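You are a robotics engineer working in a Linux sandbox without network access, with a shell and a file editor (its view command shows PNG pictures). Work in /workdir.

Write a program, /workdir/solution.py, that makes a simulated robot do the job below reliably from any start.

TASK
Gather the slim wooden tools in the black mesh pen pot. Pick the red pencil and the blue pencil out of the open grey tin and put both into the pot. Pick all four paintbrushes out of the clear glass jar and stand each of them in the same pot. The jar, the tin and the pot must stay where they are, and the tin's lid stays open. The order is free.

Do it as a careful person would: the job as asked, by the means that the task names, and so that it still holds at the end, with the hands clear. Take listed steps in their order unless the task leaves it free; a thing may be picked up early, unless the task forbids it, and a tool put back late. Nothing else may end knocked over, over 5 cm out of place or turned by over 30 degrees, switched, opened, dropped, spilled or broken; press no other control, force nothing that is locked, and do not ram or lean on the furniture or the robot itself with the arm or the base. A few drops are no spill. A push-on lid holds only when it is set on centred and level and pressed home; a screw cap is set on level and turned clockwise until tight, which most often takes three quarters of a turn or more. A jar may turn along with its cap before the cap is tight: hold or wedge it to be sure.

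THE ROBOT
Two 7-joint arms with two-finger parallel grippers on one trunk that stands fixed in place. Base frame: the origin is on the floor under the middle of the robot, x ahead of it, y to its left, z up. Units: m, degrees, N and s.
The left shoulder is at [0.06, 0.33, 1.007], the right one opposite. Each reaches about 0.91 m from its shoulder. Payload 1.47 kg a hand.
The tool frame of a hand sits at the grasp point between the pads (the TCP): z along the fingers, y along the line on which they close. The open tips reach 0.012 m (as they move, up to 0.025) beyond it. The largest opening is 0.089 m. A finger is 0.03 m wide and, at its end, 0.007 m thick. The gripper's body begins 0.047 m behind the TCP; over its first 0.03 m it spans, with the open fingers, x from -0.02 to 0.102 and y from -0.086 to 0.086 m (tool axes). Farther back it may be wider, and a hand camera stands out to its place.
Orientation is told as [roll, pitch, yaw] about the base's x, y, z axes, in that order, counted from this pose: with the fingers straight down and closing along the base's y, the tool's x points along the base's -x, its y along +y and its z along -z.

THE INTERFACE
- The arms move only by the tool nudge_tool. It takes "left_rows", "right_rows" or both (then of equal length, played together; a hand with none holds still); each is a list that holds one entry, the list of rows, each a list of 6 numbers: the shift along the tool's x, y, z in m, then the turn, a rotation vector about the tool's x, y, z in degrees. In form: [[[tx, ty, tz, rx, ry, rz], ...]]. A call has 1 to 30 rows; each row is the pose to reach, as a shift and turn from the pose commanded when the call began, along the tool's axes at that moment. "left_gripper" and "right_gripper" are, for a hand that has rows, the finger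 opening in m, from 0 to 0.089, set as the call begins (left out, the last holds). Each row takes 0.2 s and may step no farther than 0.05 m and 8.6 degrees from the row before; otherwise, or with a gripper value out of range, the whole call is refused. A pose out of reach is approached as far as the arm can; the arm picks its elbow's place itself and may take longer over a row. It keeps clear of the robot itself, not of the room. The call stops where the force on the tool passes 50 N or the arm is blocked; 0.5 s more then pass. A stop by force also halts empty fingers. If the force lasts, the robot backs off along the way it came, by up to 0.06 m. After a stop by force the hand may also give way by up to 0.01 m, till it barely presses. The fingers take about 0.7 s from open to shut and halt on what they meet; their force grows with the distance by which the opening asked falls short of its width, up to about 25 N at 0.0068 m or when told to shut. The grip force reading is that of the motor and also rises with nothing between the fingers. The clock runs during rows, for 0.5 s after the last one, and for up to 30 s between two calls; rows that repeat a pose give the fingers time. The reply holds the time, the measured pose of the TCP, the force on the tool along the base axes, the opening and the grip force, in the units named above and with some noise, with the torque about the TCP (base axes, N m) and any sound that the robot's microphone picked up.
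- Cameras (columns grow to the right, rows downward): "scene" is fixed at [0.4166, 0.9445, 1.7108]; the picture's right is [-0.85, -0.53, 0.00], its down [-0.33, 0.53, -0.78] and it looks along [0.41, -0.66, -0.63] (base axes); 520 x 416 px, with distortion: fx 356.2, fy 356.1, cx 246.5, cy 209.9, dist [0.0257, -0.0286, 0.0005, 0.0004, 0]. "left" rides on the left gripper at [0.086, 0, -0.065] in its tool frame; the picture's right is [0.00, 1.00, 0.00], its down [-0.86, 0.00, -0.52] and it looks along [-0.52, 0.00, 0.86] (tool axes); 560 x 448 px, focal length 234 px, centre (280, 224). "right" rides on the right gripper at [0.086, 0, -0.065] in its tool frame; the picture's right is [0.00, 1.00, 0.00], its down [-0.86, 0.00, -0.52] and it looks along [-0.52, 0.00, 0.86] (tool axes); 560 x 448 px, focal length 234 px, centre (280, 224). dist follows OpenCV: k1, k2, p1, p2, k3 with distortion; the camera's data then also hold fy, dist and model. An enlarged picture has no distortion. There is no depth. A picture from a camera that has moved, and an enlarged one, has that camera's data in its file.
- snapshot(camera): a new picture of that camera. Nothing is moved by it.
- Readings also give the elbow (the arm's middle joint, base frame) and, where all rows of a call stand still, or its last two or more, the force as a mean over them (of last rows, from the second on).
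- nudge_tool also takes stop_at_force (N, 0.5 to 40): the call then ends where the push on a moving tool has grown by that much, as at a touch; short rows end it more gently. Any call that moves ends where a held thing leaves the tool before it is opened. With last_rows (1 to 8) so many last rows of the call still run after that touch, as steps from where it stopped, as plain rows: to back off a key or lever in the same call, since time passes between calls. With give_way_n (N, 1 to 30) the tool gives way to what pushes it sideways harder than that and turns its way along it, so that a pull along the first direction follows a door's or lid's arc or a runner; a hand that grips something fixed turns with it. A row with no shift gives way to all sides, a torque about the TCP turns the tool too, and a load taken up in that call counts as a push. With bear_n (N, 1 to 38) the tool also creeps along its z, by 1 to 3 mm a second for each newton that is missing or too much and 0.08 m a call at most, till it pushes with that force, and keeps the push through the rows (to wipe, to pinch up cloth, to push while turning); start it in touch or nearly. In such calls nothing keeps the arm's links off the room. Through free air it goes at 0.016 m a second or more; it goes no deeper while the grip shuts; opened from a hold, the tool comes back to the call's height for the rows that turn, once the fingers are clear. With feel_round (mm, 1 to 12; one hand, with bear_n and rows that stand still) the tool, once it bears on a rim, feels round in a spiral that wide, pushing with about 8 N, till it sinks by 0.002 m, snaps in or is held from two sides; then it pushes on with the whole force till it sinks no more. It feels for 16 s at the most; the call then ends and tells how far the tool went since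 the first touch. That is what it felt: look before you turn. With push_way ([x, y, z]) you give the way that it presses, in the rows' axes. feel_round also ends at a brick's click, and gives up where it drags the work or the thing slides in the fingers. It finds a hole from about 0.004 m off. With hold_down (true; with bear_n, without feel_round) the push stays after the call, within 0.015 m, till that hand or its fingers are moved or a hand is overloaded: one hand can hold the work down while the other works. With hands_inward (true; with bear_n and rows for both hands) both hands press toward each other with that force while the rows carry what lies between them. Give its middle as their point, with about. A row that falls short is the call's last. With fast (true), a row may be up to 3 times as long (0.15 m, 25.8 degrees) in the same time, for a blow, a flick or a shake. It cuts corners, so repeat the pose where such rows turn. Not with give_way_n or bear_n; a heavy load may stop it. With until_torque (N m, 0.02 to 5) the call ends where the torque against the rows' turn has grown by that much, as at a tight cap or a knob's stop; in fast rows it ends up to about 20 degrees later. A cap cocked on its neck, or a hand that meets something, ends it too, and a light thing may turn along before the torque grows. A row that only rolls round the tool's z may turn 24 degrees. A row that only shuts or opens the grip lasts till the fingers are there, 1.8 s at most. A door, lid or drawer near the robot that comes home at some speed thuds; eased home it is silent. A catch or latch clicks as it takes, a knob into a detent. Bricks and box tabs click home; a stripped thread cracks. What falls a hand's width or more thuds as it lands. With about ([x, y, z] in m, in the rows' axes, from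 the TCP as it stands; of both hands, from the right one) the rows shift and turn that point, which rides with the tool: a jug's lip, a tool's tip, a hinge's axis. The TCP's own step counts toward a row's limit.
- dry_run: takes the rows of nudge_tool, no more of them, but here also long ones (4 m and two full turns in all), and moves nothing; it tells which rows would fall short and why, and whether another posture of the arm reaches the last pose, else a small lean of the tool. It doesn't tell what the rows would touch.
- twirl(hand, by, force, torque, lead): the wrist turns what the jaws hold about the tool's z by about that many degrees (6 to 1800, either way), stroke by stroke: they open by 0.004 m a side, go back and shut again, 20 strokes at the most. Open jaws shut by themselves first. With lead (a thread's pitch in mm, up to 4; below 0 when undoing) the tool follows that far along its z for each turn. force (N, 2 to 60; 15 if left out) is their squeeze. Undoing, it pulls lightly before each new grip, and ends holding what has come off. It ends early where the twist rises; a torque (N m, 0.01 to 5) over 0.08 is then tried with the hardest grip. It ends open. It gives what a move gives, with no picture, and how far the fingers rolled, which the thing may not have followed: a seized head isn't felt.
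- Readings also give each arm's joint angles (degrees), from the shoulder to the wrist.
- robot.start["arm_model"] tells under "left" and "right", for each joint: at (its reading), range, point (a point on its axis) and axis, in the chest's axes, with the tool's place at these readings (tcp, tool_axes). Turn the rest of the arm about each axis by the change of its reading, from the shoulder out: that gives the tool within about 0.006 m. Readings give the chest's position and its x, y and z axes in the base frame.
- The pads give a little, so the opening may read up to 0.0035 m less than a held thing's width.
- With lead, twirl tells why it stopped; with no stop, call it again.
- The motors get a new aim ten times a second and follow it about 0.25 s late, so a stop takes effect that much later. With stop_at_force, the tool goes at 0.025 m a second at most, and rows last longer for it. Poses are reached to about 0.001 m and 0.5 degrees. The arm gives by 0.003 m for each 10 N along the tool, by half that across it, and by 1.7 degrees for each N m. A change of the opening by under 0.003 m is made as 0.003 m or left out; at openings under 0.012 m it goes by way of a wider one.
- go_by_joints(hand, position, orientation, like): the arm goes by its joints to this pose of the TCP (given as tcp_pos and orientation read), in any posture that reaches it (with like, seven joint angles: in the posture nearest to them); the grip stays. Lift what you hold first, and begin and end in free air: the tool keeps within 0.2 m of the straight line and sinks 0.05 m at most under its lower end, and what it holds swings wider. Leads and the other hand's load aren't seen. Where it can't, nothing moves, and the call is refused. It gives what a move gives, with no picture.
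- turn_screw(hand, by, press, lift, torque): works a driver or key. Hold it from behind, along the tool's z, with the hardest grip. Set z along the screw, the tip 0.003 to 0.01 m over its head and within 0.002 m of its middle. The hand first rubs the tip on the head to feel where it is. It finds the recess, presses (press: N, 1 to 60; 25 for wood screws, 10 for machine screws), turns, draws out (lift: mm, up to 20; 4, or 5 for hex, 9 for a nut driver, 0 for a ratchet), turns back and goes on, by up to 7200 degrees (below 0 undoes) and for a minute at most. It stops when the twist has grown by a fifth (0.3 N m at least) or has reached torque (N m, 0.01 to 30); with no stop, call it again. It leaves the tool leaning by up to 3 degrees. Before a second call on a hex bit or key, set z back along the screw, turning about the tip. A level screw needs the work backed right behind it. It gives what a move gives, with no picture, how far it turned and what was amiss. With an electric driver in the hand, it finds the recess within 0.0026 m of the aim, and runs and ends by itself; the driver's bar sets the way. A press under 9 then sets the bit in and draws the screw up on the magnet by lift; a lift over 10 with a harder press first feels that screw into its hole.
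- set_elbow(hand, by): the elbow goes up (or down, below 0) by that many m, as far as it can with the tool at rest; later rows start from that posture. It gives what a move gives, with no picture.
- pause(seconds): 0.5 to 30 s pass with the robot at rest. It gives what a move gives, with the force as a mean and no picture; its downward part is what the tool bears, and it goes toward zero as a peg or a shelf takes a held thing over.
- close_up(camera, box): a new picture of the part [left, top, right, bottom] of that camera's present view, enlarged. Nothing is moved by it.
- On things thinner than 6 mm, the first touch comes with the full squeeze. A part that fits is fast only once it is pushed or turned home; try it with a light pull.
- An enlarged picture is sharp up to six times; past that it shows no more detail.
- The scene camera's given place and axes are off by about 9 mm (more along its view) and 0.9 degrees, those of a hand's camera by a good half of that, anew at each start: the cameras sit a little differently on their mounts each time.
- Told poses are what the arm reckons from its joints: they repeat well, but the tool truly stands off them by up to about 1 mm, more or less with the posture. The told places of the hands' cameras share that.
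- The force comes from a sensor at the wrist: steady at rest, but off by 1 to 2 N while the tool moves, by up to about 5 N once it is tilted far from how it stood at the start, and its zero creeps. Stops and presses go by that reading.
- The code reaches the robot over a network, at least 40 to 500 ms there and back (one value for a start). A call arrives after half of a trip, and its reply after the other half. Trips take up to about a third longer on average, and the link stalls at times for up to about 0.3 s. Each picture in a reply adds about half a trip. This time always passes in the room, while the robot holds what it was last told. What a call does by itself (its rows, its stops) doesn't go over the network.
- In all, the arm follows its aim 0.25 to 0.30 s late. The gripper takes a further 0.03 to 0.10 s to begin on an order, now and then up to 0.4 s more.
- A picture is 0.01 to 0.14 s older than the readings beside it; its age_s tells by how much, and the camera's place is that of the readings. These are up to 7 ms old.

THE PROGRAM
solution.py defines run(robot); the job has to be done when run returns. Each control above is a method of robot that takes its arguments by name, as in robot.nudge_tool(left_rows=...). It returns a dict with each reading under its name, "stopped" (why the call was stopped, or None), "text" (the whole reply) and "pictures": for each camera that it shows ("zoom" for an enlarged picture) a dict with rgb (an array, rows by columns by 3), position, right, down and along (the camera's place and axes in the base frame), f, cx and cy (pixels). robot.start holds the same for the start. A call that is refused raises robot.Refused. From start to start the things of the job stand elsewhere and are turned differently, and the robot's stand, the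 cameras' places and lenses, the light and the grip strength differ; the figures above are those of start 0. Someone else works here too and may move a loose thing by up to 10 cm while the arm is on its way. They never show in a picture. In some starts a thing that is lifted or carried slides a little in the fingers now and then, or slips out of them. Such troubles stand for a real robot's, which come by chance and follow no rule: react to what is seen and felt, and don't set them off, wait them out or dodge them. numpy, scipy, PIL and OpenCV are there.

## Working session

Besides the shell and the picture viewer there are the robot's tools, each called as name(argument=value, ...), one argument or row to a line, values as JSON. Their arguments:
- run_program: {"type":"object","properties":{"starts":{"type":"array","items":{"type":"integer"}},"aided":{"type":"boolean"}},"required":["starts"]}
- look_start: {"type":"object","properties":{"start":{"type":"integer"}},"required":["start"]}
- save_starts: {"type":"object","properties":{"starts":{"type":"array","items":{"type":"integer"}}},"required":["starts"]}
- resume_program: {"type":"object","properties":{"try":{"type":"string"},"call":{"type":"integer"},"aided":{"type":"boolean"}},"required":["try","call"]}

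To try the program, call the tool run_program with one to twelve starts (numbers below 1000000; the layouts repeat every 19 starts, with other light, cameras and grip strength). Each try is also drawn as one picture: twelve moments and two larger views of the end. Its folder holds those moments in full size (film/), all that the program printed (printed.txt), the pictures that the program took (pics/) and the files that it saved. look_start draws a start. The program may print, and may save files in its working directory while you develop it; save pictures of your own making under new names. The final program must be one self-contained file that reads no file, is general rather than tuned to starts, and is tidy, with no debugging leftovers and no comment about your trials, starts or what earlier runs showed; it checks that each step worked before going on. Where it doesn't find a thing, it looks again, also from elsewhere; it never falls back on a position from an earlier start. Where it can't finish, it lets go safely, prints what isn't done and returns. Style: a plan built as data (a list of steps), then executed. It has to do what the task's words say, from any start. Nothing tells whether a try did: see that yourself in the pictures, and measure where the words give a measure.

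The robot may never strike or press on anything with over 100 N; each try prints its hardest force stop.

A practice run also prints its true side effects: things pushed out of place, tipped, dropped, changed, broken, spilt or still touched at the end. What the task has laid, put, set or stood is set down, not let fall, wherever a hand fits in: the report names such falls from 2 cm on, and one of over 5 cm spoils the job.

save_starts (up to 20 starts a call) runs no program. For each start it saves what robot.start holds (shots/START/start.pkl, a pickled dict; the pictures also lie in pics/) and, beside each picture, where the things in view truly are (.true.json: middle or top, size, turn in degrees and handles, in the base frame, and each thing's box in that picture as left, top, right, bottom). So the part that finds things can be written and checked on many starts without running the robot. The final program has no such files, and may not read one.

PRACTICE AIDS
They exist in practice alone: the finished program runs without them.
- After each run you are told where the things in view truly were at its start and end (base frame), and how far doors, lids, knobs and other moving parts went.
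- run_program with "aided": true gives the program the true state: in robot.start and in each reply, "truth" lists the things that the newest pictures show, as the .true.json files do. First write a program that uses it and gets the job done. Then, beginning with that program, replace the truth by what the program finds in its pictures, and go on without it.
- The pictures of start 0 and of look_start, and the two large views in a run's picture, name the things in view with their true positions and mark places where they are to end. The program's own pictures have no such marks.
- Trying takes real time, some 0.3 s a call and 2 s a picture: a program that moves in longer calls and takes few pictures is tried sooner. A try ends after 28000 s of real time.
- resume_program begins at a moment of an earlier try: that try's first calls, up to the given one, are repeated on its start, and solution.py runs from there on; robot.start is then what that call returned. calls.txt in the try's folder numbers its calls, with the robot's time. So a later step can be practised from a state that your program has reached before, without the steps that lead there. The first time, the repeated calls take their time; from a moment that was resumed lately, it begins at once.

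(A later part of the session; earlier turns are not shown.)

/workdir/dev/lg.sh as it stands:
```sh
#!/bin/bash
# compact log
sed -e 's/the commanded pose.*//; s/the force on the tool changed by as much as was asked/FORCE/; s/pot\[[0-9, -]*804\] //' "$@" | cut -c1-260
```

```bash
cd /workdir && cat src/40_picture* src/50_find* src/55_sticks*; cat dev/rl.py
```

```text
# ---------------------------------------------------------------- pictures

def camera_pose(data):
    return frame(data["position"], data["down"], data["along"])


def smooth(image, sigma):
    return cv2.GaussianBlur(image, (0, 0), sigma)


class Picture:
    """A hand camera's picture, which knows where the robot itself is in the way."""

    def __init__(self, data, hand, distance):
        self.rgb, self.hand, self.range = data["rgb"], hand, distance
        self.told = camera_pose(data)
        self.f, self.centre = data["f"], np.array([data["cx"], data["cy"]]) - 0.5
        self.taken = np.zeros(self.rgb.shape[:2], np.uint8)
        self.robot = np.vstack([placed([hand.pose], hand_balls(hand.opening))[0],
                                placed([hand.other.pose], hand_balls(hand.other.opening))[0],
                                arm_balls(hand.other.kinematics, hand.other.posture[None])[0]])
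        log("picture", self)

    @property
    def camera(self):
        return self.told @ self.hand.mount_error

    def project(self, points):
        """Pixels of the points, and their distances along the view."""
        camera = self.camera
        seen = (points - camera[:3, 3]) @ camera[:3, :3]
        depth = np.maximum(seen[..., 2], 1e-3)
        return self.f * seen[..., :2] / depth[..., None] + self.centre, depth

    def rays(self, pixels):
        """Lines of sight in the camera's own axes, scaled to unit depth."""
        flat = (pixels - self.centre) / self.f
        return np.concatenate([flat, np.ones_like(flat[..., :1])], -1)

    def coarse_rays(self):
        height, width = self.rgb.shape[:2]
        return self.rays(np.stack(np.meshgrid(np.arange(0, width, 4), np.arange(0, height, 4)), -1) + 1.5)

    @cached_property
    def free_depth(self):
        """How far each coarse pixel sees before it meets the robot."""
        sight = unit(self.coarse_rays())
        depth = np.full(sight.shape[:2], 9.0)
        for centre, radius in zip(carry(np.linalg.inv(self.camera), self.robot[:, :3]), self.robot[:, 3] + 0.002):
            far = length(centre)
            if far > radius + 0.012:
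                covered = sight @ centre > np.sqrt(far ** 2 - radius ** 2)
                depth[covered] = np.minimum(depth[covered], (far - radius / 2) * sight[covered, 2])
        return depth

    def shows(self, points):
        """Which of the points are inside the picture, and neither behind the robot nor explained."""
        pixels, depth = self.project(points)
        size = np.array(self.rgb.shape[1::-1])
        inside = ((pixels > 1) & (pixels < size - 2)).all(-1) & (depth > 0.03)
        u, v = np.moveaxis(np.clip(pixels + 0.5, 0, size - 1).astype(int), -1, 0)
        return inside & (depth < self.free_depth[v // 4, u // 4]) & (self.taken[v, u] == 0)

    def apart_from(self, stick):
        """The same picture with the pixels of a known stick set aside."""
        maps, rest, cover = self.maps, copy.copy(self), np.zeros_like(self.taken)
        along = line(0.0, stick.kind.length, 0.001)
        pixels, depth = self.project(stick.at(along))
        radii = (np.interp(along, *stick.kind.profile) + 0.001) * self.f / np.maximum(depth, 0.03) + 0.5
        for pixel, radius in zip(np.clip(pixels, -999, 9999).round().astype(int), radii.round().astype(int)):
            cv2.circle(cover, pixel.tolist(), int(radius), 1, -1)
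        rest.taken, rest.maps = self.taken | cover, {**maps, stick.colour: maps[stick.colour] * (1 - cover)}
        return rest

    def sample(self, image, points):
        return pick(image, self.project(points)[0])

    @cached_property
    def logs(self):
        """Logarithms of the linear colours."""
        return smooth(2.2 * np.log((self.rgb.astype(np.float32) + 8) / 263), 0.7)

    def thin(self, feature, low, high):
        """From 0 to 1, how far a feature stands out in lines no wider than a tool."""
        size = 2 * int(0.010 * self.f / self.range) + 3
        disc = cv2.getStructuringElement(cv2.MORPH_ELLIPSE, (size, size))
        return ramp(cv2.morphologyEx(feature, cv2.MORPH_TOPHAT, disc), low, high)

    @cached_property
    def maps(self):
        """From 0 to 1, how much each pixel looks like each material."""
        red, green, blue = np.moveaxis(self.logs - self.hand.cast, 2, 0)
        maps = {"red": self.thin(np.maximum(np.minimum(red - 2 * green + blue, red - green), 0), 0.2, 0.8),
                "blue": self.thin(np.maximum(np.minimum(blue - green, blue - red + 0.6), -0.1), 0.18, 0.5),
                "dark": self.thin(-red, 0.4, 1.4),
                "bristle": self.thin(np.maximum(2 * green - red - blue, 0), 0.15, 0.6),
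                "grey": 1 - ramp(np.abs(red - green) + np.abs(green - blue), 0.5, 1.0)}
        painted = cv2.dilate(np.maximum(maps["red"], maps["blue"]), np.ones((3, 3)))
        maps["black"] = maps["dark"] * (1 - painted) * (1 - ramp(red - blue, 0.9, 1.5))
        return maps


def ramp(values, low, high):
    return np.clip((values - low) / (high - low), 0, 1)


def pick(image, pixels):
    """The image's values between its pixels."""
    flat = np.clip(pixels, -9, 9999).reshape(-1, 2).astype(np.float32)
    rows = np.resize(flat, (len(flat) // 1000 + 1, 1000, 2))
    values = cv2.remap(image, rows, None, cv2.INTER_LINEAR, borderMode=cv2.BORDER_REPLICATE)
    return values.reshape((-1,) + image.shape[2:])[:len(flat)].reshape(pixels.shape[:-1] + image.shape[2:])


# ---------------------------------------------------------------- the table and the cameras' true mounts

BENCH = (0.40, 1.10), (-0.60, 0.60)
WOOD_TINT = 0.8


def plan_grid(height, cell, area=BENCH):
    return lattice(np.arange(*area[0], cell), np.arange(*area[1], cell), [height])[:, :, 0]


def grain_from_above(picture, grid, fine, coarse):
    """The pattern on a level grid as this picture shows it, and where it shows it well."""
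    grey = picture.sample(picture.logs.mean(2), grid)
    valid = picture.shows(grid) & (length(grid - picture.camera[:3, 3]) < 0.75)
    return smooth(grey, fine) - smooth(grey, coarse), valid


def rough_table_height(pictures):
    """The height at which the pictures agree best about the table's pattern."""
    def agreement(height):
        views = [grain_from_above(p, plan_grid(height, 0.005), 1.5, 6) for p in pictures]
        signs = np.array([np.tanh(grain / 0.05) * valid for grain, valid in views])
        return (signs.sum(0) ** 2 - (signs ** 2).sum(0)).sum() / (signs ** 2).sum()
    return max(np.arange(0.66, 0.96, 0.01), key=agreement)


def peak_offset(a, b, c):
    return 0.5 * (a - c) / min(a - 2 * b + c, -1e-9)


def table_matches(pictures, height, reach):
    """Pairs of rays to the same spot of the table: (picture, ray, picture, ray)."""
    cell, half = 0.0015, 16
    grid = plan_grid(height, cell)
    views = [grain_from_above(p, grid, 0.8, 7) for p in pictures]
    span = half + int(reach / cell)
    inner = [ndimage.minimum_filter(valid, 2 * half + 9) for _, valid in views]
    spots = list(itertools.product(range(span, grid.shape[0] - span, 30), range(span, grid.shape[1] - span, 30)))
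    matches = []
    for (a, b), (i, j) in itertools.product(itertools.combinations(range(len(pictures)), 2), spots):
        if not (inner[a][i, j] and inner[b][i, j]):
            continue
        patch = views[a][0][i - half:i + half + 1, j - half:j + half + 1]
        fit = cv2.matchTemplate(views[b][0][i - span:i + span + 1, j - span:j + span + 1], patch, cv2.TM_CCOEFF_NORMED)
        u, v = np.unravel_index(fit.argmax(), fit.shape)
        if fit[u, v] < 0.75 or min(u, v) < 2 or max(u, v) > len(fit) - 3:
            continue
        around = fit[u - 2:u + 3, v - 2:v + 3].copy()
        around[1:4, 1:4] = 0
        if around.max() > fit[u, v] - 0.03:
            continue
        shift = np.array([u + peak_offset(*fit[u - 1:u + 2, v]), v + peak_offset(*fit[u, v - 1:v + 2])]) - span + half
        there = grid[i, j] + np.r_[shift * cell, 0]
        matches.append((a, pictures[a].rays(pictures[a].project(grid[i, j])[0]),
                        b, pictures[b].rays(pictures[b].project(there)[0])))
    return matches


def calibrate(hands, pictures):
    """Corrects the cameras' mounts until all pictures agree about the table; returns its height."""
    spread = np.tile([0.004, 0.004, 0.008] + [0.5] * 3, len(hands))
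    guess = np.r_[np.zeros(len(spread)), rough_table_height(pictures)]

    def adopt(values):
        for hand, error in zip(hands, (values[:-1] * spread).reshape(-1, 6)):
            hand.mount_error = stepped(np.eye(4), error)

    def misfit(values):
        adopt(values)
        cameras = np.array([p.camera for p in pictures])
        spots = []
        for index, rays in ((first, first_rays), (second, second_rays)):
            origin, sight = cameras[index, :3, 3], np.einsum("nij,nj->ni", cameras[index, :3, :3], rays)
            spots.append(origin + sight * ((values[-1] - origin[:, 2]) / sight[:, 2])[:, None])
        return np.r_[(spots[0] - spots[1])[:, :2].ravel() / 0.001, values[:-1]]

    for reach, tolerances in ((0.030, (8, 2)), (0.009, (1,))):
        matches = table_matches(pictures, guess[-1], reach)
        if len(matches) < 60:
            raise Trouble("the table's pattern is not recognised")
        first, first_rays, second, second_rays = (np.array(column) for column in zip(*matches))
        for tolerance in tolerances:
            guess = optimize.least_squares(misfit, guess, loss="cauchy", f_scale=tolerance, x_scale="jac").x
        adopt(guess)
    log("calibration", guess, misfit(guess), spread)
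    return guess[-1]


def colour_cast(pictures, table):
    """The tint of a camera, from how the table's wood looks in its pictures."""
    grid = plan_grid(table, 0.01, ((0.55, 0.85), (-0.45, 0.45)))
    red, green, blue = np.vstack([p.sample(p.logs, grid)[p.shows(grid)] for p in pictures]).T
    return np.float32([np.median(red - green) - WOOD_TINT, 0, WOOD_TINT - np.median(green - blue)])
# ---------------------------------------------------------------- finding the pot, the jar and the tin

def climb(score, start, steps, halvings=4):
    """The parameters near the start that score best; score takes many sets at once."""
    best, steps = np.array(start, float), np.array(steps, float)
    moves = np.array(list(itertools.product((0, -1, 1), repeat=len(best))))
    for _ in range(6 * halvings):
        values = score(best + moves * steps)
        i = values.argmax()
        best = best + moves[i] * steps
        if i == 0:
            steps, halvings = steps / 2, halvings - 1
            if halvings == 0:
                break
    return best, values[i]


def average(pictures, points, measure, least=1.0):
    """Mean of a measure over sets of points in all the pictures that show them.

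    A set that is shown less than `least` times over counts as nothing for the rest."""
    shown = np.array([p.shows(points) for p in pictures])
    total = (np.array([measure(p) for p in pictures]) * shown).sum((0, -1))
    return total / np.maximum(shown.sum((0, -1)), least * points.shape[-2])


def rim_score(pictures, bases, radius, height, margin):
    """How well a dark ring shows at the top of a vessel standing on each base."""
    inner, rim, outer = (bases[:, None] + ring(UP * height, r, 32) for r in radius + np.array([-margin, 0, margin]))

    def ridge(p):
        dark = p.maps["dark"]
        return p.sample(dark, rim) - (p.sample(dark, inner) + p.sample(dark, outer)) / 2
    return average(pictures, rim, ridge)


def pot_score(pictures, bases):
    bottom = bases[:, None] + np.vstack([ring(UP * POT_FLOOR, r, 8) for r in (0.015, 0.032)])
    plain = average(pictures, bottom, lambda p: p.sample(p.maps["grey"], bottom))
    return rim_score(pictures, bases, POT_RADIUS - 0.0005, POT_HEIGHT - 0.005, 0.007) * (0.4 + 0.6 * plain)


def jar_score(pictures, bases):
    return rim_score(pictures, bases, JAR_RADIUS - 0.0015, JAR_HEIGHT - 0.001, 0.005)


def around(centre, reach):
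    return (centre[0] - reach, centre[0] + reach), (centre[1] - reach, centre[1] + reach)


def find_vessel(pictures, score, table, area, cell):
    """The base of the round vessel that scores best in the area, and its score."""
    bases = plan_grid(table, cell, area).reshape(-1, 3)
    values = np.concatenate([score(pictures, part) for part in np.array_split(bases, len(bases) // 4000 + 1)])
    lift = np.array([[1.0, 0, 0], [0, 1.0, 0]])
    base, value = climb(lambda xy: score(pictures, xy @ lift + UP * table), bases[values.argmax(), :2], [cell / 2] * 2, 3)
    return np.r_[base, table], value


def find_bunch(pictures, table):
    """Roughly where coloured handles stand at the height of the jar's upper half, and how clearly."""
    layers = []
    for height in np.arange(0.07, 0.16, 0.01):
        points = plan_grid(table + height, 0.004)[:, :, None]
        layers.append(sum(average(pictures, points, lambda p: p.sample(p.maps[colour], points), 3) ** 2
                          for colour in ("red", "blue")))
    votes = ndimage.gaussian_filter(np.mean(layers, 0), 3)
    return plan_grid(table, 0.004)[np.unravel_index(votes.argmax(), votes.shape)], votes.max()


def tin_poses(values, table):
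    poses = np.tile(np.eye(4), (len(values), 1, 1))
    poses[:, :3, :3] = Rotation.from_euler("z", values[:, 2:], degrees=True).as_matrix()
    poses[:, :2, 3], poses[:, 2, 3] = values[:, :2], table
    return poses


def rectangle(depth, width):
    return lattice([-depth / 2, depth / 2], [-width / 2, width / 2], [0.0]).reshape(4, 3)[[0, 1, 3, 2, 0]]


def tin_edges():
    """Points on the rim and on the lid's outline, and the edges' directions there."""
    rim = rectangle(TIN_DEPTH, TIN_WIDTH)
    lid = carry(lid_pose(np.eye(4)), rectangle(LID_DEPTH, LID_WIDTH)[:, ::-1])
    pairs = [pair for outline in (rim + UP * TIN_HEIGHT, lid) for pair in zip(outline, outline[1:])]
    return (np.vstack([np.linspace(a, b, 12)[1:-1] for a, b in pairs]),
            np.vstack([np.tile(unit(b - a), (10, 1)) for a, b in pairs]))


def sideways(picture, points, directions):
    """Pixels of points on lines, and the picture's step for one metre across those lines."""
    pixels, depth = picture.project(points)
    run = picture.project(points + 0.005 * directions)[0] - pixels
    return pixels, unit(run[..., ::-1] * [1, -1] + 1e-9) * (picture.f / depth)[..., None]


def tin_edge_score(pictures, poses, blur):
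    points, directions = tin_edges()
    points, directions = placed(poses, balls(points, 0))[..., :3], directions @ poses[:, :3, :3].transpose(0, 2, 1)

    def contrast(p):
        pixels, step = sideways(p, points, directions)
        left, middle, right = (pick(p.logs, pixels + k * blur * step) for k in (-1, 0, 1))
        return np.tanh(length(left - middle)) + np.tanh(length(right - middle)) + np.tanh(length(left - right))
    return average(pictures, points, contrast) / 3


def tin_bulk_score(pictures, poses):
    """Grey on the tin's rim and lid, and no grey around its open sides."""
    edges = tin_edges()[0]
    rim, lid = edges[:40:3], edges[40::3]
    body = np.vstack([part + 0.15 * (part.mean(0) - part) for part in (rim, lid)])
    beside = np.vstack([edges[:20:2], edges[30:40:2]]) * [1.4, 1.3, 1]
    body, beside = (placed(poses, balls(points, 0))[..., :3] for points in (body, beside))
    return (average(pictures, body, lambda p: p.sample(p.maps["grey"], body))
            - 0.5 * average(pictures, beside, lambda p: p.sample(p.maps["grey"], beside)))


def refine_tin(pictures, tin, reach):
    """The tin's pose near the given one that fits its edges best, and its score."""
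    table, values = tin[2, 3], np.r_[tin[:2, 3], azimuth_of(tin[:3, 0])]
    near = values + lattice(*[np.linspace(-r, r, 7) for r in (reach, reach, 400 * reach)]).reshape(-1, 3)
    values = near[tin_edge_score(pictures, tin_poses(near, table), reach / 3).argmax()]
    for blur in (0.003, 0.0015):
        values, score = climb(lambda v: tin_edge_score(pictures, tin_poses(v, table), blur), values, [blur, blur, 1], 3)
    return tin_poses(values[None], table)[0], score


def find_tin(pictures, table):
    """The tin's pose anywhere on the bench, and its score."""
    spots = plan_grid(table + TIN_HEIGHT, 0.02).reshape(-1, 1, 3)
    patches = spots + ring(0 * UP, 0.04, 8)
    spots = spots[average(pictures, patches, lambda p: p.sample(p.maps["grey"], patches), 2) > 0.75, 0, :2]
    if not len(spots):
        return None, 0.0
    values = np.array([[*spot, yaw] for spot in spots for yaw in range(-180, 180, 15)])
    bulk = np.concatenate([tin_bulk_score(pictures, tin_poses(part, table))
                           for part in np.array_split(values, len(values) // 3000 + 1)])
    found = []
    for start in values[np.argsort(-bulk)[:3]]:
        rough, _ = climb(lambda v: tin_bulk_score(pictures, tin_poses(v, table)), start, [0.01, 0.01, 8], 2)
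        tin, score = refine_tin(pictures, tin_poses(rough[None], table)[0], 0.015)
        found.append((tin, score * tin_bulk_score(pictures, tin[None])[0]))
    return max(found, key=lambda pair: pair[1])


def behind_tin(picture, tin):
    """The same picture, knowing what the tin's walls and lid hide."""
    walls = [(tin @ frame(middle + UP * TIN_HEIGHT / 2, UP, middle), [half, TIN_HEIGHT / 2])
             for middle, half in itertools.chain(*[[(np.array([k * TIN_DEPTH / 2, 0, 0]), TIN_WIDTH / 2),
                                                    (np.array([0, k * TIN_WIDTH / 2, 0]), TIN_DEPTH / 2)] for k in (-1, 1)])]
    lid = lid_pose(tin) @ frame([LID_THICKNESS, 0, 0], UP, [1, 0, 0]), [LID_WIDTH / 2, LID_DEPTH / 2]
    rest, rays = copy.copy(picture), picture.coarse_rays()
    rest.free_depth = picture.free_depth
    for plate, half in walls + [lid]:
        T = np.linalg.inv(plate) @ picture.camera
        sight = rays @ T[:3, :3].T
        depth = -T[2, 3] / (sight[..., 2] + 1e-12)
        hit = (depth > 0) & (np.abs(T[:2, 3] + depth[..., None] * sight[..., :2]) < half).all(-1)
        rest.free_depth = np.where(hit, np.minimum(rest.free_depth, depth + 0.003), rest.free_depth)
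    return rest
# ---------------------------------------------------------------- finding pencils and brushes

CLEAR_ENOUGH = 0.3


def paint_score(pictures, kind, colour, feet, axes):
    """How well a painted shaft shows on each line, from 0 to 1."""
    stations = np.linspace(kind.paint[0] + 0.004, kind.paint[1] - 0.004, 24)
    radius = np.interp(stations, *kind.profile)[:, None]
    points = feet[:, None] + stations[:, None] * axes[:, None]
    total, weight = 0.0, 0.0
    for p in pictures:
        pixels, step = sideways(p, points, axes[:, None])
        edge = radius + 0.001 + 1.5 * p.range / p.f
        left, right, *inside = (pick(p.maps[colour], pixels + step * offset)
                                for offset in (-edge, edge, -0.6 * radius, 0.0, 0.6 * radius))
        ridge = np.mean(inside, 0) - 0.7 * np.maximum(left, right) - 0.15 * (left + right)
        side_on = length(np.cross(unit(points - p.camera[:3, 3]), axes[:, None]))
        share = p.shows(points) * side_on * radius[:, 0] / radius.sum()
        total, weight = total + (ridge * share).sum(1), weight + share.sum(1)
    return total / np.maximum(weight, 0.3 * min(len(pictures), 3))


def slide_into_place(pictures, stick, reach, either_way):
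    """The stick moved along its own line to where its ends are seen, and how well they fit."""
    kind, cell = stick.kind, 0.001
    marks = np.arange(-reach - 0.02, kind.length + reach + 0.02, cell)
    points = stick.at(marks)[:, None]

    def profile(material):
        def ridge(p):
            pixels, step = sideways(p, points, stick.axis)
            left, middle, right = (pick(p.maps[material], pixels + step * k * 0.007) for k in (-1, 0, 1))
            return middle - np.minimum(left, right) - 0.3
        return average(pictures, points, ridge, 0.5 * len(pictures))

    own = np.arange(-0.02, kind.length + 0.02, cell)
    painted = (own > kind.paint[0]) & (own < kind.paint[1])
    material, begin, end = kind.mark
    templates = [(profile(stick.colour), np.where(painted, np.interp(own, *kind.profile) / kind.radius, -1.0)),
                 (profile(material), 2.0 * ((own > begin) & (own < end)))]
    fits = [sum(np.correlate(seen, template[::way], "valid") for seen, template in templates)
            for way in ((1, -1) if either_way else (1,))]
    way, shift = np.unravel_index(np.argmax(fits), np.shape(fits))
    return replace(stick, foot=stick.at(shift * cell - reach + way * kind.length), axis=stick.axis * (1 - 2 * way))


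def align_stick(pictures, stick, step, within=None):
    """The stick moved sideways onto the shaft that the pictures show, square to `within` if that is given."""
    ways = np.array(across(stick.axis) if within is None else [unit(np.cross(within, stick.axis))])
    neck = stick.at(stick.kind.paint[1])

    def lines(values):
        feet = stick.foot + values[:, :len(ways)] @ ways
        return feet, unit(neck + values[:, len(ways):] @ ways - feet)
    best, score = climb(lambda v: paint_score(pictures, stick.kind, stick.colour, *lines(v)),
                        np.zeros(2 * len(ways)), np.full(2 * len(ways), step), 3)
    (foot,), (axis,) = lines(best[None])
    return replace(stick, foot=foot, axis=axis, score=score)


def fit_stick(pictures, stick, within=None, reach=0.02, either_way=False):
    """The stick near this one that the pictures show best."""
    for step in (0.002, 0.001):
        stick = align_stick(pictures, slide_into_place(pictures, stick, reach, either_way), step, within)
    return stick


def fit_in_hand(pictures, hand):
    """How the stick now lies between the pads, in the tool frame; it may have slid or swung there."""
    held, pads = hand.held, UP * (fingertip(hand.opening) - 0.008)
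    grip = (pads - held.foot) @ held.axis
    swings, depths = lattice(np.arange(-60, 60.1, 1.0), np.arange(-0.016, 0.0161, 0.002), [0]).reshape(-1, 3).T[:2]
    axes = Rotation.from_rotvec(np.outer(swings, [0, 1, 0]), degrees=True).apply(held.axis)
    feet = held.at(grip) + np.outer(depths, UP) - grip * axes
    feet, axes = carry(hand.pose, feet), axes @ hand.pose[:3, :3].T
    best = (paint_score(pictures, held.kind, held.colour, feet, axes) - 0.002 * np.abs(swings)).argmax()
    stick = fit_stick(pictures, replace(held, foot=feet[best], axis=axes[best]), hand.pose[:3, 1], 0.05)
    return stick.moved(np.linalg.inv(hand.pose))


def likely_lines(points, weights, count):
    """Lines through many of the points, as (a point, direction); the best first."""
    chance = np.random.default_rng(0)
    for _ in range(count):
        if len(points) < 12:
            return
        some = chance.permutation(len(points))[:1500]
        a, b = points[chance.choice(some, (2, 600))]
        apart = length(b - a) > 0.03
        if not apart.any():
            return
        a, ways = a[apart], unit((b - a)[apart])
        offsets = points[some] - a[:, None]
        along = np.einsum("lpi,li->lp", offsets, ways)
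        near = ((offsets ** 2).sum(-1) - along ** 2 < 0.004 ** 2) & (np.abs(along) < 0.15)
        best = (near @ weights[some]).argmax()
        members = points[some][near[best]]
        centre = members.mean(0)
        way = np.linalg.svd(members - centre, full_matrices=False)[2][0]
        yield centre, way
        rest = (length(np.cross(points - centre, way)) > 0.007) | (length(points - centre) > 0.15)
        points, weights = points[rest], weights[rest]


def clearest_stick(pictures, space, kinds, colour, within):
    """The best-fitting stick of this colour through a cloud of points, or None."""
    seen = np.array([p.sample(p.maps[colour], space) for p in pictures])
    some = seen.sum(0) > 0.6 * min(2, len(pictures))
    space, seen = space[some], seen[:, some]
    shown = np.array([p.shows(space) for p in pictures])
    votes = (seen * shown).sum(0) / np.maximum(shown.sum(0), min(2, len(pictures)))
    likely = votes > max(0.45, np.sort(votes)[-4000:].min(initial=1))
    fits = [fit_stick(pictures, Stick(kind, colour, centre - way * kind.length / 2, way), within, 0.09, True)
            for centre, way in likely_lines(space[likely], votes[likely] ** 3, 2) for kind in kinds]
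    return max(fits, key=lambda stick: stick.score, default=None)


def find_sticks(pictures, space, wanted, within=None):
    """Up to one stick for each wanted (kind, colour) in a cloud of points; each claims its pixels."""
    found, wanted = [], list(wanted)
    while wanted:
        kinds = {colour: list(dict.fromkeys(k for k, c in wanted if c == colour)) for _, colour in wanted}
        fits = [clearest_stick(pictures, space, kinds[colour], colour, within) for colour in kinds]
        best = max(filter(None, fits), key=lambda stick: stick.score, default=None)
        if best is None or best.score < CLEAR_ENOUGH:
            break
        found.append(best)
        wanted.remove((best.kind, best.colour))
        pictures = [p.apart_from(best) for p in pictures]
    return found


def column(base, radius, low, high, cell=0.002):
    """Points that fill an upright cylinder."""
    span = np.arange(-radius, radius, cell)
    points = lattice(span, span, np.arange(low, high, 2 * cell)).reshape(-1, 3)
    return base + points[length(points[:, :2]) < radius]
# loader for dev runs with meta.pkl
exec(open('/workdir/dev/off.py').read())
from PIL import Image
KINDS={'pencil':PENCIL,'brush':BRUSH}
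def st(t): return Stick(KINDS[t[0]],*t[1:])
mm=lambda v:np.round(1000*np.asarray(v,float)).astype(int).tolist()
def sdesc(s): return '%s %.2f foot%s mid%s lean %.0f to %.0f'%(s.name,s.score,mm(s.foot),mm(s.middle),angle_between(s.axis,UP),azimuth_of(s.axis))
class Run:
    def __init__(s,d):
        s.d=d; s.meta=pickle.load(open(d+'/meta.pkl','rb')); s.events=s.meta['events']; s.table=s.meta['table']
        s.files=[f for f in sorted(glob.glob(d+'/pics/*.png'),key=lambda f:int(os.path.basename(f).split('_')[0])) if not os.path.basename(f).startswith('000_')]
        s.hands={}
        for n,(m,c) in s.meta['hands'].items():
            h=FH(n); h.mount_error=m; h.cast=c; s.hands[n]=h
    def pic(s,i):
        p=dict(s.meta['pics'][i]); p['rgb']=np.array(Image.open(s.files[i]).convert('RGB')); p['tag']=p['step']
        P=mkpic(p,s.hands); P.robot=P.robot.astype(float); P.truth=p['truth']; return P
    def pics(s,a,b): return [s.pic(i) for i in range(a,b)]
def truths(p,name): return [np.array(t['centre']) for t in (p.truth or []) if t['name']==name and 'centre' in t]
```

View /workdir/runs/010_start1/film.png

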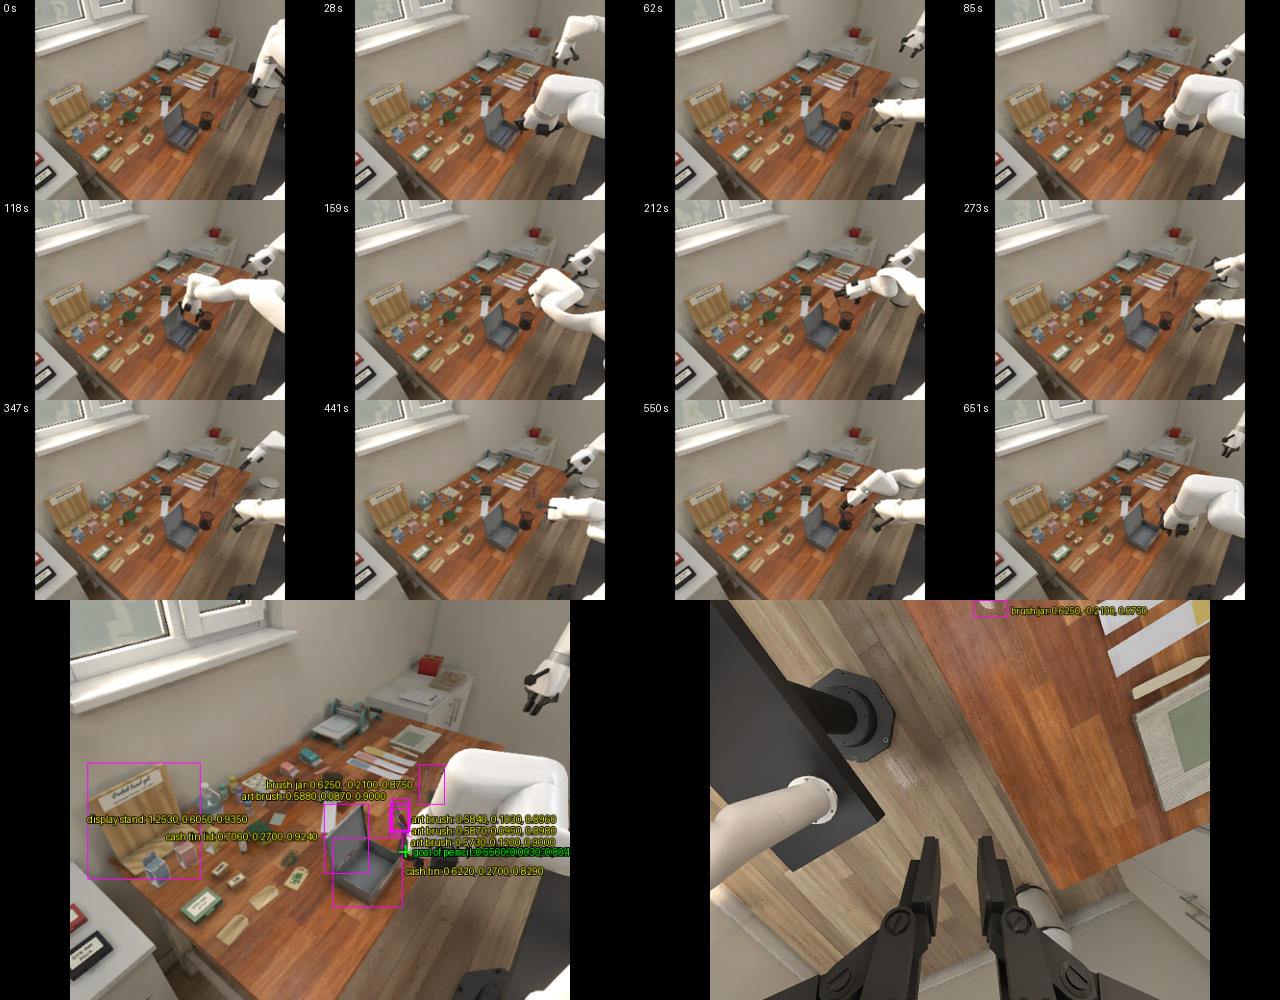

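```bash
cd /workdir && grep -v '^    play' runs/010_start1/log.txt | grep -v truth | grep -v ELBOW | dev/lg.sh | cut -c1-220; grep -c ELBOW runs/010_start1/log.txt
```

```text
== find the pot, the jar and the tin (real 0 s, pic 0)
  survey table 0.8004 pot [556, 90, 800] 0.25 bunch [640, -204, 800] 0.102 tin [620, 266, 800] 0.42
  vessel jar_score [625, -211, 800] 0.48 pic 14
  seen in jar red brush 0.78 foot[629, -225, 814] mid[631, -231, 927] lean 4 to -76
  seen in jar red brush 0.89 foot[617, -203, 814] mid[638, -199, 925] lean 11 to 12
  seen in jar blue brush 0.71 foot[637, -208, 817] mid[644, -208, 929] lean 4 to 1
  seen in jar black brush 0.75 foot[634, -219, 815] mid[641, -225, 927] lean 5 to -40
  vessel pot_score [554, 91, 800] 0.61 pic 18
== put the blue pencil into the pot (real 122 s, pic 18)
  vessel refine_tin [621, 268, 800] 0.64 pic 21
  seen in tin blue pencil 0.87 foot[622, 353, 806] mid[621, 267, 806] lean 90 to -90
  seen in tin red pencil 0.82 foot[588, 354, 806] mid[587, 267, 806] lean 90 to -90
  grasp left c=2.7 at [621, 225, 827] head 0 down 90 q=[7, 28, 4, 103, -3, 49, -78] | grip 128.0 slant 0.0 way 1 depth 3.8 | blue pencil 0.87 foot[622, 353, 806] mid[621, 267, 806] lean 90 to -90 (real 141)
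  aim 0.82 side 0.3 along -2.0 pic 22
  aim 0.87 side 0.0 along -3.0 pic 23
  placing left c=3.3 at [570, 101, 929] head 26 down 29 q=[38, 12, 2, 124, -84, 54, 128] | grip 128.0 slant 0.0 way 1 depth 3.8 | blue pencil 0.87 foot[530, 81, 807] mid[568, 100, 883] lean 29 to 26 (real 165)
  load grip 130.0 slant 0.8 way 1 depth 3.4 | blue pencil 0.98 foot[603, 117, 948] mid[640, 135, 1024] lean 28 to 26 | pot [557, 93, 800] 0.48 pic 25
  load grip 130.0 slant 1.2 way 1 depth 2.7 | blue pencil 0.98 foot[587, 110, 913] mid[625, 128, 988] lean 29 to 26 | pot [558, 92, 800] 0.54 pic 27
  load grip 132.0 slant -0.5 way 1 depth 1.3 | blue pencil 0.90 foot[531, 82, 806] mid[571, 101, 880] lean 31 to 26 | pot [557, 92, 800] 0.35 pic 29
  vessel pot_score [555, 91, 800] 0.56 pic 33
  seen in pot blue pencil 0.91 foot[524, 77, 804] mid[569, 100, 875] lean 36 to 27
== put the red pencil into the pot (real 214 s, pic 33)
  vessel refine_tin [621, 268, 800] 0.64 pic 36
  seen in tin red pencil 0.82 foot[588, 353, 806] mid[587, 267, 806] lean 90 to -90
  grasp left c=7.9 at [589, 225, 829] head 180 down 84 q=[16, 27, -6, 104, 5, 56, 97] | grip 128.0 slant 0.0 way -1 depth 3.8 | red pencil 0.82 foot[588, 353, 806] mid[587, 267, 806] lean 90 to -90 (real 228)
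  aim 1.00 side 0.6 along 1.0 pic 37
  aim 1.00 side 0.8 along 1.0 pic 38
  placing left c=2.7 at [561, 109, 932] head 29 down 26 q=[39, 12, 3, 125, -85, 60, -49] | grip 128.0 slant 0.0 way -1 depth 3.8 | red pencil 0.82 foot[529, 91, 807] mid[562, 109, 885] lean 26 to 29 (real 252)
  load grip 130.0 slant -0.1 way -1 depth 1.1 | red pencil 1.00 foot[591, 126, 948] mid[624, 144, 1026] lean 26 to 29 | pot [557, 92, 800] 0.55 pic 40
  load grip 130.0 slant 0.1 way -1 depth 1.0 | red pencil 1.00 foot[576, 117, 913] mid[609, 136, 991] lean 26 to 29 | pot [557, 93, 800] 0.52 pic 42
  load grip 131.0 slant -0.7 way -1 depth -0.1 | red pencil 0.88 foot[531, 92, 807] mid[564, 111, 885] lean 27 to 29 | pot [557, 92, 800] 0.25 pic 44
  vessel pot_score [555, 91, 800] 0.52 pic 48
  seen in pot red pencil 0.88 foot[522, 85, 803] mid[565, 106, 875] lean 33 to 25
  seen in pot blue pencil 0.93 foot[526, 80, 803] mid[571, 102, 873] lean 36 to 26
  seen in pot blue pencil 0.51 foot[521, 76, 808] mid[565, 99, 878] lean 35 to 28
== stand paintbrush 1 in the pot (real 321 s, pic 48)
  vessel jar_score [625, -211, 800] 0.46 pic 52
  seen in jar red brush 0.80 foot[617, -203, 814] mid[638, -199, 925] lean 11 to 13
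  seen in jar red brush 0.84 foot[630, -224, 813] mid[631, -232, 926] lean 4 to -82
  seen in jar blue brush 0.71 foot[638, -208, 815] mid[645, -207, 928] lean 4 to 3
  seen in jar black brush 0.76 foot[635, -219, 814] mid[641, -224, 927] lean 4 to -42
  grasp right c=3.0 at [622, -248, 992] head 56 down 33 q=[-2, 5, -3, 122, 75, 50, -109] | grip 168.0 slant 36.0 way 1 depth 5.7 | red brush 0.84 foot[630, -224, 813] mid[631, -232, 926] lean 4 to -82 (real 359)
  vessel jar_score [624, -213, 800] 0.71 pic 53
  vessel jar_score [625, -212, 800] 0.68 pic 54
  placing right c=0.6 at [601, 96, 973] head 49 down 62 q=[31, 25, 7, 94, 5, 34, -1] | grip 168.0 slant 36.0 way 1 depth 5.7 | red brush 0.84 foot[536, 72, 807] mid[584, 93, 907] lean 27 to 23 (real 387)
  load grip 168.6 slant 35.3 way 1 depth 4.7 | red brush 0.99 foot[602, 101, 949] mid[651, 122, 1049] lean 28 to 23 | pot [554, 92, 800] 0.64 pic 56
  load grip 169.0 slant 35.3 way 1 depth 5.3 | red brush 0.99 foot[586, 95, 915] mid[634, 115, 1014] lean 28 to 23 | pot [554, 92, 800] 0.66 pic 58
  load grip 182.2 slant 34.7 way 1 depth 5.8 | red brush 0.78 foot[528, 70, 797] mid[576, 90, 896] lean 28 to 23 | pot [556, 91, 800] 0.54 pic 60
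  vessel pot_score [556, 92, 800] 0.52 pic 64
  seen in pot red pencil 0.89 foot[522, 87, 807] mid[566, 107, 878] lean 34 to 25
  seen in pot blue pencil 0.95 foot[525, 80, 807] mid[569, 101, 878] lean 34 to 25
  seen in pot red brush 0.93 foot[526, 73, 806] mid[585, 100, 898] lean 35 to 24
  seen in pot black brush 0.31 foot[607, 131, 949] mid[546, 94, 863] lean 140 to -148
== stand paintbrush 2 in the pot (real 431 s, pic 64)
  vessel jar_score [625, -211, 800] 0.47 pic 68
  seen in jar red brush 0.91 foot[618, -203, 814] mid[639, -199, 925] lean 11 to 12
  seen in jar blue brush 0.66 foot[637, -208, 815] mid[645, -208, 927] lean 4 to -1
  seen in jar black brush 0.74 foot[634, -217, 817] mid[641, -224, 929] lean 5 to -47
  grasp right c=1.7 at [645, -244, 994] head 92 down 32 q=[-18, 31, 9, 85, 52, 85, -113] | grip 168.0 slant 36.0 way 1 depth 5.7 | black brush 0.74 foot[634, -217, 817] mid[641, -224, 929] lean 5 to -47 (real 459)
  vessel jar_score [626, -212, 800] 0.79 pic 69
  vessel jar_score [627, -212, 800] 0.68 pic 70
  placing right c=1.5 at [596, 93, 979] head 29 down 59 q=[38, 22, 1, 99, -12, 29, 20] | grip 168.0 slant 36.0 way 1 depth 5.7 | black brush 0.74 foot[546, 68, 807] mid[585, 88, 911] lean 23 to 27 (real 481)
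  load grip 174.0 slant 36.1 way 1 depth 7.7 | black brush 0.79 foot[597, 93, 948] mid[636, 113, 1051] lean 23 to 27 | pot [555, 92, 800] 0.57 pic 72
  load grip 173.6 slant 35.3 way 1 depth 6.7 | black brush 0.82 foot[583, 87, 914] mid[624, 108, 1017] lean 24 to 27 | pot [555, 92, 800] 0.59 pic 74
  load grip 188.6 slant 36.3 way 1 depth 10.7 | black brush 0.64 foot[542, 65, 795] mid[579, 84, 900] lean 22 to 28 | pot [553, 93, 800] 0.48 pic 76
  vessel pot_score [557, 92, 800] 0.50 pic 80
  seen in pot red pencil 0.83 foot[523, 86, 807] mid[566, 108, 878] lean 34 to 27
  seen in pot blue pencil 0.95 foot[525, 80, 807] mid[568, 101, 879] lean 34 to 27
  seen in pot red pencil 0.92 foot[530, 74, 807] mid[572, 95, 880] lean 33 to 26
  seen in pot black brush 0.68 foot[536, 63, 804] mid[589, 92, 899] lean 32 to 29
  TROUBLE it is not seen standing in the pot
  vessel pot_score [555, 91, 800] 0.44 pic 84
  seen in pot red pencil 0.91 foot[521, 85, 804] mid[564, 107, 876] lean 34 to 27
  seen in pot red pencil 0.90 foot[528, 73, 808] mid[572, 94, 879] lean 35 to 26
  seen in pot blue pencil 0.96 foot[520, 76, 810] mid[564, 99, 882] lean 34 to 27
  seen in pot black brush 0.60 foot[536, 63, 803] mid[588, 91, 899] lean 32 to 28
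  vessel jar_score [625, -211, 800] 0.55 pic 88
  seen in jar red brush 0.87 foot[617, -204, 814] mid[639, -200, 925] lean 11 to 11
  seen in jar blue brush 0.72 foot[636, -207, 815] mid[646, -208, 927] lean 5 to -6
  grasp right c=4.1 at [643, -222, 1006] head 57 down 38 q=[-1, 8, 0, 115, 66, 47, -96] | grip 180.0 slant 36.0 way 1 depth 5.7 | blue brush 0.72 foot[636, -207, 815] mid[646, -208, 927] lean 5 to -6 (real 608)
  vessel jar_score [625, -213, 800] 0.78 pic 93
  vessel jar_score [625, -212, 800] 0.51 pic 94
  placing right c=2.5 at [578, 122, 992] head 30 down 56 q=[41, 21, 1, 99, -15, 28, 25] | grip 180.0 slant 36.0 way 1 depth 5.7 | blue brush 0.72 foot[531, 101, 807] mid[566, 118, 913] lean 20 to 25 (real 642)
  load grip 182.3 slant 36.3 way 1 depth 6.1 | blue brush 0.98 foot[579, 123, 950] mid[613, 139, 1056] lean 20 to 25 | pot [554, 92, 800] 0.59 pic 96
  load grip 183.4 slant 36.2 way 1 depth 6.4 | blue brush 0.98 foot[565, 118, 913] mid[601, 135, 1018] lean 20 to 25 | pot [554, 92, 800] 0.61 pic 98
  load grip 185.1 slant 35.8 way 1 depth 5.9 | blue brush 0.84 foot[528, 102, 807] mid[564, 119, 912] lean 21 to 25 | pot [555, 92, 800] 0.52 pic 100
  vessel pot_score [556, 92, 800] 0.43 pic 104
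  seen in pot blue brush 0.84 foot[520, 91, 805] mid[573, 120, 900] lean 32 to 29
  seen in pot red pencil 0.92 foot[521, 86, 806] mid[565, 107, 878] lean 34 to 26
  seen in pot blue pencil 0.93 foot[523, 80, 808] mid[567, 101, 880] lean 34 to 26
  seen in pot red brush 0.86 foot[526, 73, 804] mid[583, 100, 897] lean 34 to 25
  seen in pot black brush 0.63 foot[536, 69, 803] mid[589, 92, 899] lean 31 to 24
== stand paintbrush 3 in the pot (real 688 s, pic 104)
== stand paintbrush 4 in the pot (real 688 s, pic 104)
  vessel jar_score [625, -211, 800] 0.59 pic 108
  seen in jar red brush 0.93 foot[608, -200, 815] mid[639, -214, 922] lean 18 to -25
  grasp right c=0.7 at [643, -217, 990] head -22 down 54 q=[19, 6, -4, 117, -40, 33, 68] | grip 168.0 slant 36.0 way 1 depth 5.7 | red brush 0.93 foot[608, -200, 815] mid[639, -214, 922] lean 18 to -25 (real 709)
  vessel jar_score [624, -211, 800] 0.86 pic 109
  vessel jar_score [625, -211, 800] 0.56 pic 110
  placing right c=3.1 at [591, 86, 981] head 11 down 56 q=[44, 21, -3, 99, -28, 34, 47] | grip 168.0 slant 36.0 way 1 depth 5.7 | red brush 0.93 foot[546, 68, 807] mid[583, 81, 913] lean 20 to 20 (real 731)
  load grip 172.2 slant 35.6 way 1 depth 5.7 | red brush 0.97 foot[595, 86, 947] mid[632, 99, 1052] lean 20 to 20 | pot [556, 92, 800] 0.52 pic 112
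  load grip 170.6 slant 35.3 way 1 depth 4.7 | red brush 0.98 foot[582, 81, 915] mid[620, 95, 1020] lean 21 to 20 | pot [556, 92, 800] 0.56 pic 114
  load grip 170.0 slant 34.5 way 1 depth 5.4 | red brush 0.81 foot[543, 68, 809] mid[582, 81, 914] lean 21 to 19 | pot [556, 92, 800] 0.46 pic 116
  vessel pot_score [556, 91, 800] 0.43 pic 120
  seen in pot blue brush 0.86 foot[520, 90, 806] mid[573, 120, 901] lean 33 to 29
  seen in pot blue pencil 0.79 foot[523, 79, 808] mid[569, 101, 878] lean 36 to 27
  seen in pot red brush 0.91 foot[525, 75, 806] mid[584, 101, 899] lean 35 to 24
  seen in pot red pencil 1.00 foot[522, 83, 808] mid[566, 107, 879] lean 35 to 28
  seen in pot red brush 0.85 foot[530, 67, 806] mid[587, 85, 901] lean 32 to 17
  seen in pot black brush 0.64 foot[521, 67, 812] mid[583, 92, 903] lean 36 to 22
== take the hands away (real 773 s, pic 120)
end real 784 s
11
```

```bash
cd /workdir && grep -v '^    play' runs/010_start0/log.txt | grep -v ELBOW | dev/lg.sh | cut -c1-220 | sed -n '/paintbrush 3/,$p'; grep TROUBLE runs/010_start0/log.txt
```

```text
== stand paintbrush 3 in the pot (real 517 s, pic 80)
  vessel jar_score [676, -261, 799] 0.49 pic 84
  seen in jar red brush 0.93 foot[668, -253, 813] mid[690, -248, 923] lean 11 to 11
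  seen in jar blue brush 0.80 foot[688, -256, 813] mid[697, -257, 925] lean 5 to -5
      truth brush[610, -197, 897]105 brush[607, -189, 899]78 brush[697, -257, 926]90 brush[690, -247, 924]95 pencil[595, -204, 876]55 pencil[594, -212, 876]57 pot[579, -202, 849]0 jar[675, -260, 875]0 tin[672, 220, 829]0
  grasp right c=3.6 at [694, -270, 1005] head 57 down 38 q=[-11, 18, 5, 102, 61, 52, -95] | grip 180.0 slant 36.0 way 1 depth 5.7 | blue brush 0.80 foot[688, -256, 813] mid[697, -257, 925] lean 5 to -5 (real 542)
  vessel jar_score [677, -261, 799] 0.76 pic 85
  vessel jar_score [675, -261, 799] 0.42 pic 86
  placing right c=2.5 at [617, -216, 989] head -23 down 56 q=[18, 3, -1, 120, -37, 36, 55] | grip 180.0 slant 36.0 way 1 depth 5.7 | blue brush 0.80 foot[561, -221, 806] mid[602, -221, 910] lean 22 to 1 (real 565)
  load grip 181.8 slant 36.3 way 1 depth 7.0 | blue brush 0.99 foot[617, -221, 949] mid[658, -220, 1054] lean 21 to 2 | pot [578, -203, 799] 0.44 pic 88
      truth brush[610, -197, 897]105 brush[607, -189, 899]78 brush[657, -219, 1056]71 brush[680, -223, 1037]101 pencil[595, -204, 876]55 pencil[594, -212, 876]57 jar[675, -260, 875]0 pot[579, -202, 849]0 tin[672, 220, 82
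  load grip 182.8 slant 36.3 way 1 depth 7.0 | blue brush 1.00 foot[601, -219, 911] mid[642, -219, 1016] lean 22 to 1 | pot [577, -204, 799] 0.45 pic 90
      truth brush[610, -197, 897]105 brush[607, -189, 899]78 brush[642, -219, 1018]71 brush[665, -222, 1000]101 pencil[595, -204, 876]55 pencil[594, -212, 876]57 jar[675, -260, 875]0 pot[579, -202, 849]0 tin[672, 220, 82
  load grip 184.9 slant 37.0 way 1 depth 9.2 | blue brush 0.83 foot[559, -222, 805] mid[599, -221, 911] lean 21 to 1 | pot [576, -203, 799] 0.43 pic 92
      truth brush[610, -197, 897]105 brush[607, -189, 899]78 brush[600, -221, 914]71 brush[733, -218, 803]162 pencil[595, -204, 876]55 pencil[594, -212, 876]57 jar[675, -260, 875]0 pot[579, -202, 849]0 tin[672, 220, 829]
  vessel pot_score [579, -203, 799] 0.47 pic 95
  seen in pot blue brush 0.90 foot[545, -215, 806] mid[605, -222, 900] lean 33 to -7
  seen in pot red pencil 0.85 foot[543, -209, 807] mid[592, -213, 878] lean 35 to -4
  seen in pot blue pencil 0.92 foot[544, -202, 808] mid[594, -206, 879] lean 35 to -5
  seen in pot red brush 0.96 foot[545, -197, 805] mid[608, -199, 898] lean 34 to -2
  seen in pot black brush 0.82 foot[547, -198, 803] mid[608, -191, 897] lean 33 to 6
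  seen in pot red pencil 0.42 foot[742, -124, 891] mid[671, -162, 859] lean 111 to -152
      truth brush[610, -197, 897]105 brush[607, -189, 899]78 brush[604, -222, 901]63 brush[733, -218, 803]162 pencil[595, -204, 876]55 pencil[594, -212, 876]57 pot[579, -202, 849]0 jar[675, -260, 875]0 tin[672, 220, 829]
== stand paintbrush 4 in the pot (real 615 s, pic 95)
  TROUBLE the right hand finds no places to look from
  TROUBLE the right hand finds no places to look from
  TROUBLE the right hand finds no places to look from
  TROUBLE the right hand finds no places to look from
end real 641 s
  TROUBLE the right hand finds no places to look from
  TROUBLE the right hand finds no places to look from
  TROUBLE the right hand finds no places to look from
  TROUBLE the right hand finds no places to look from
```

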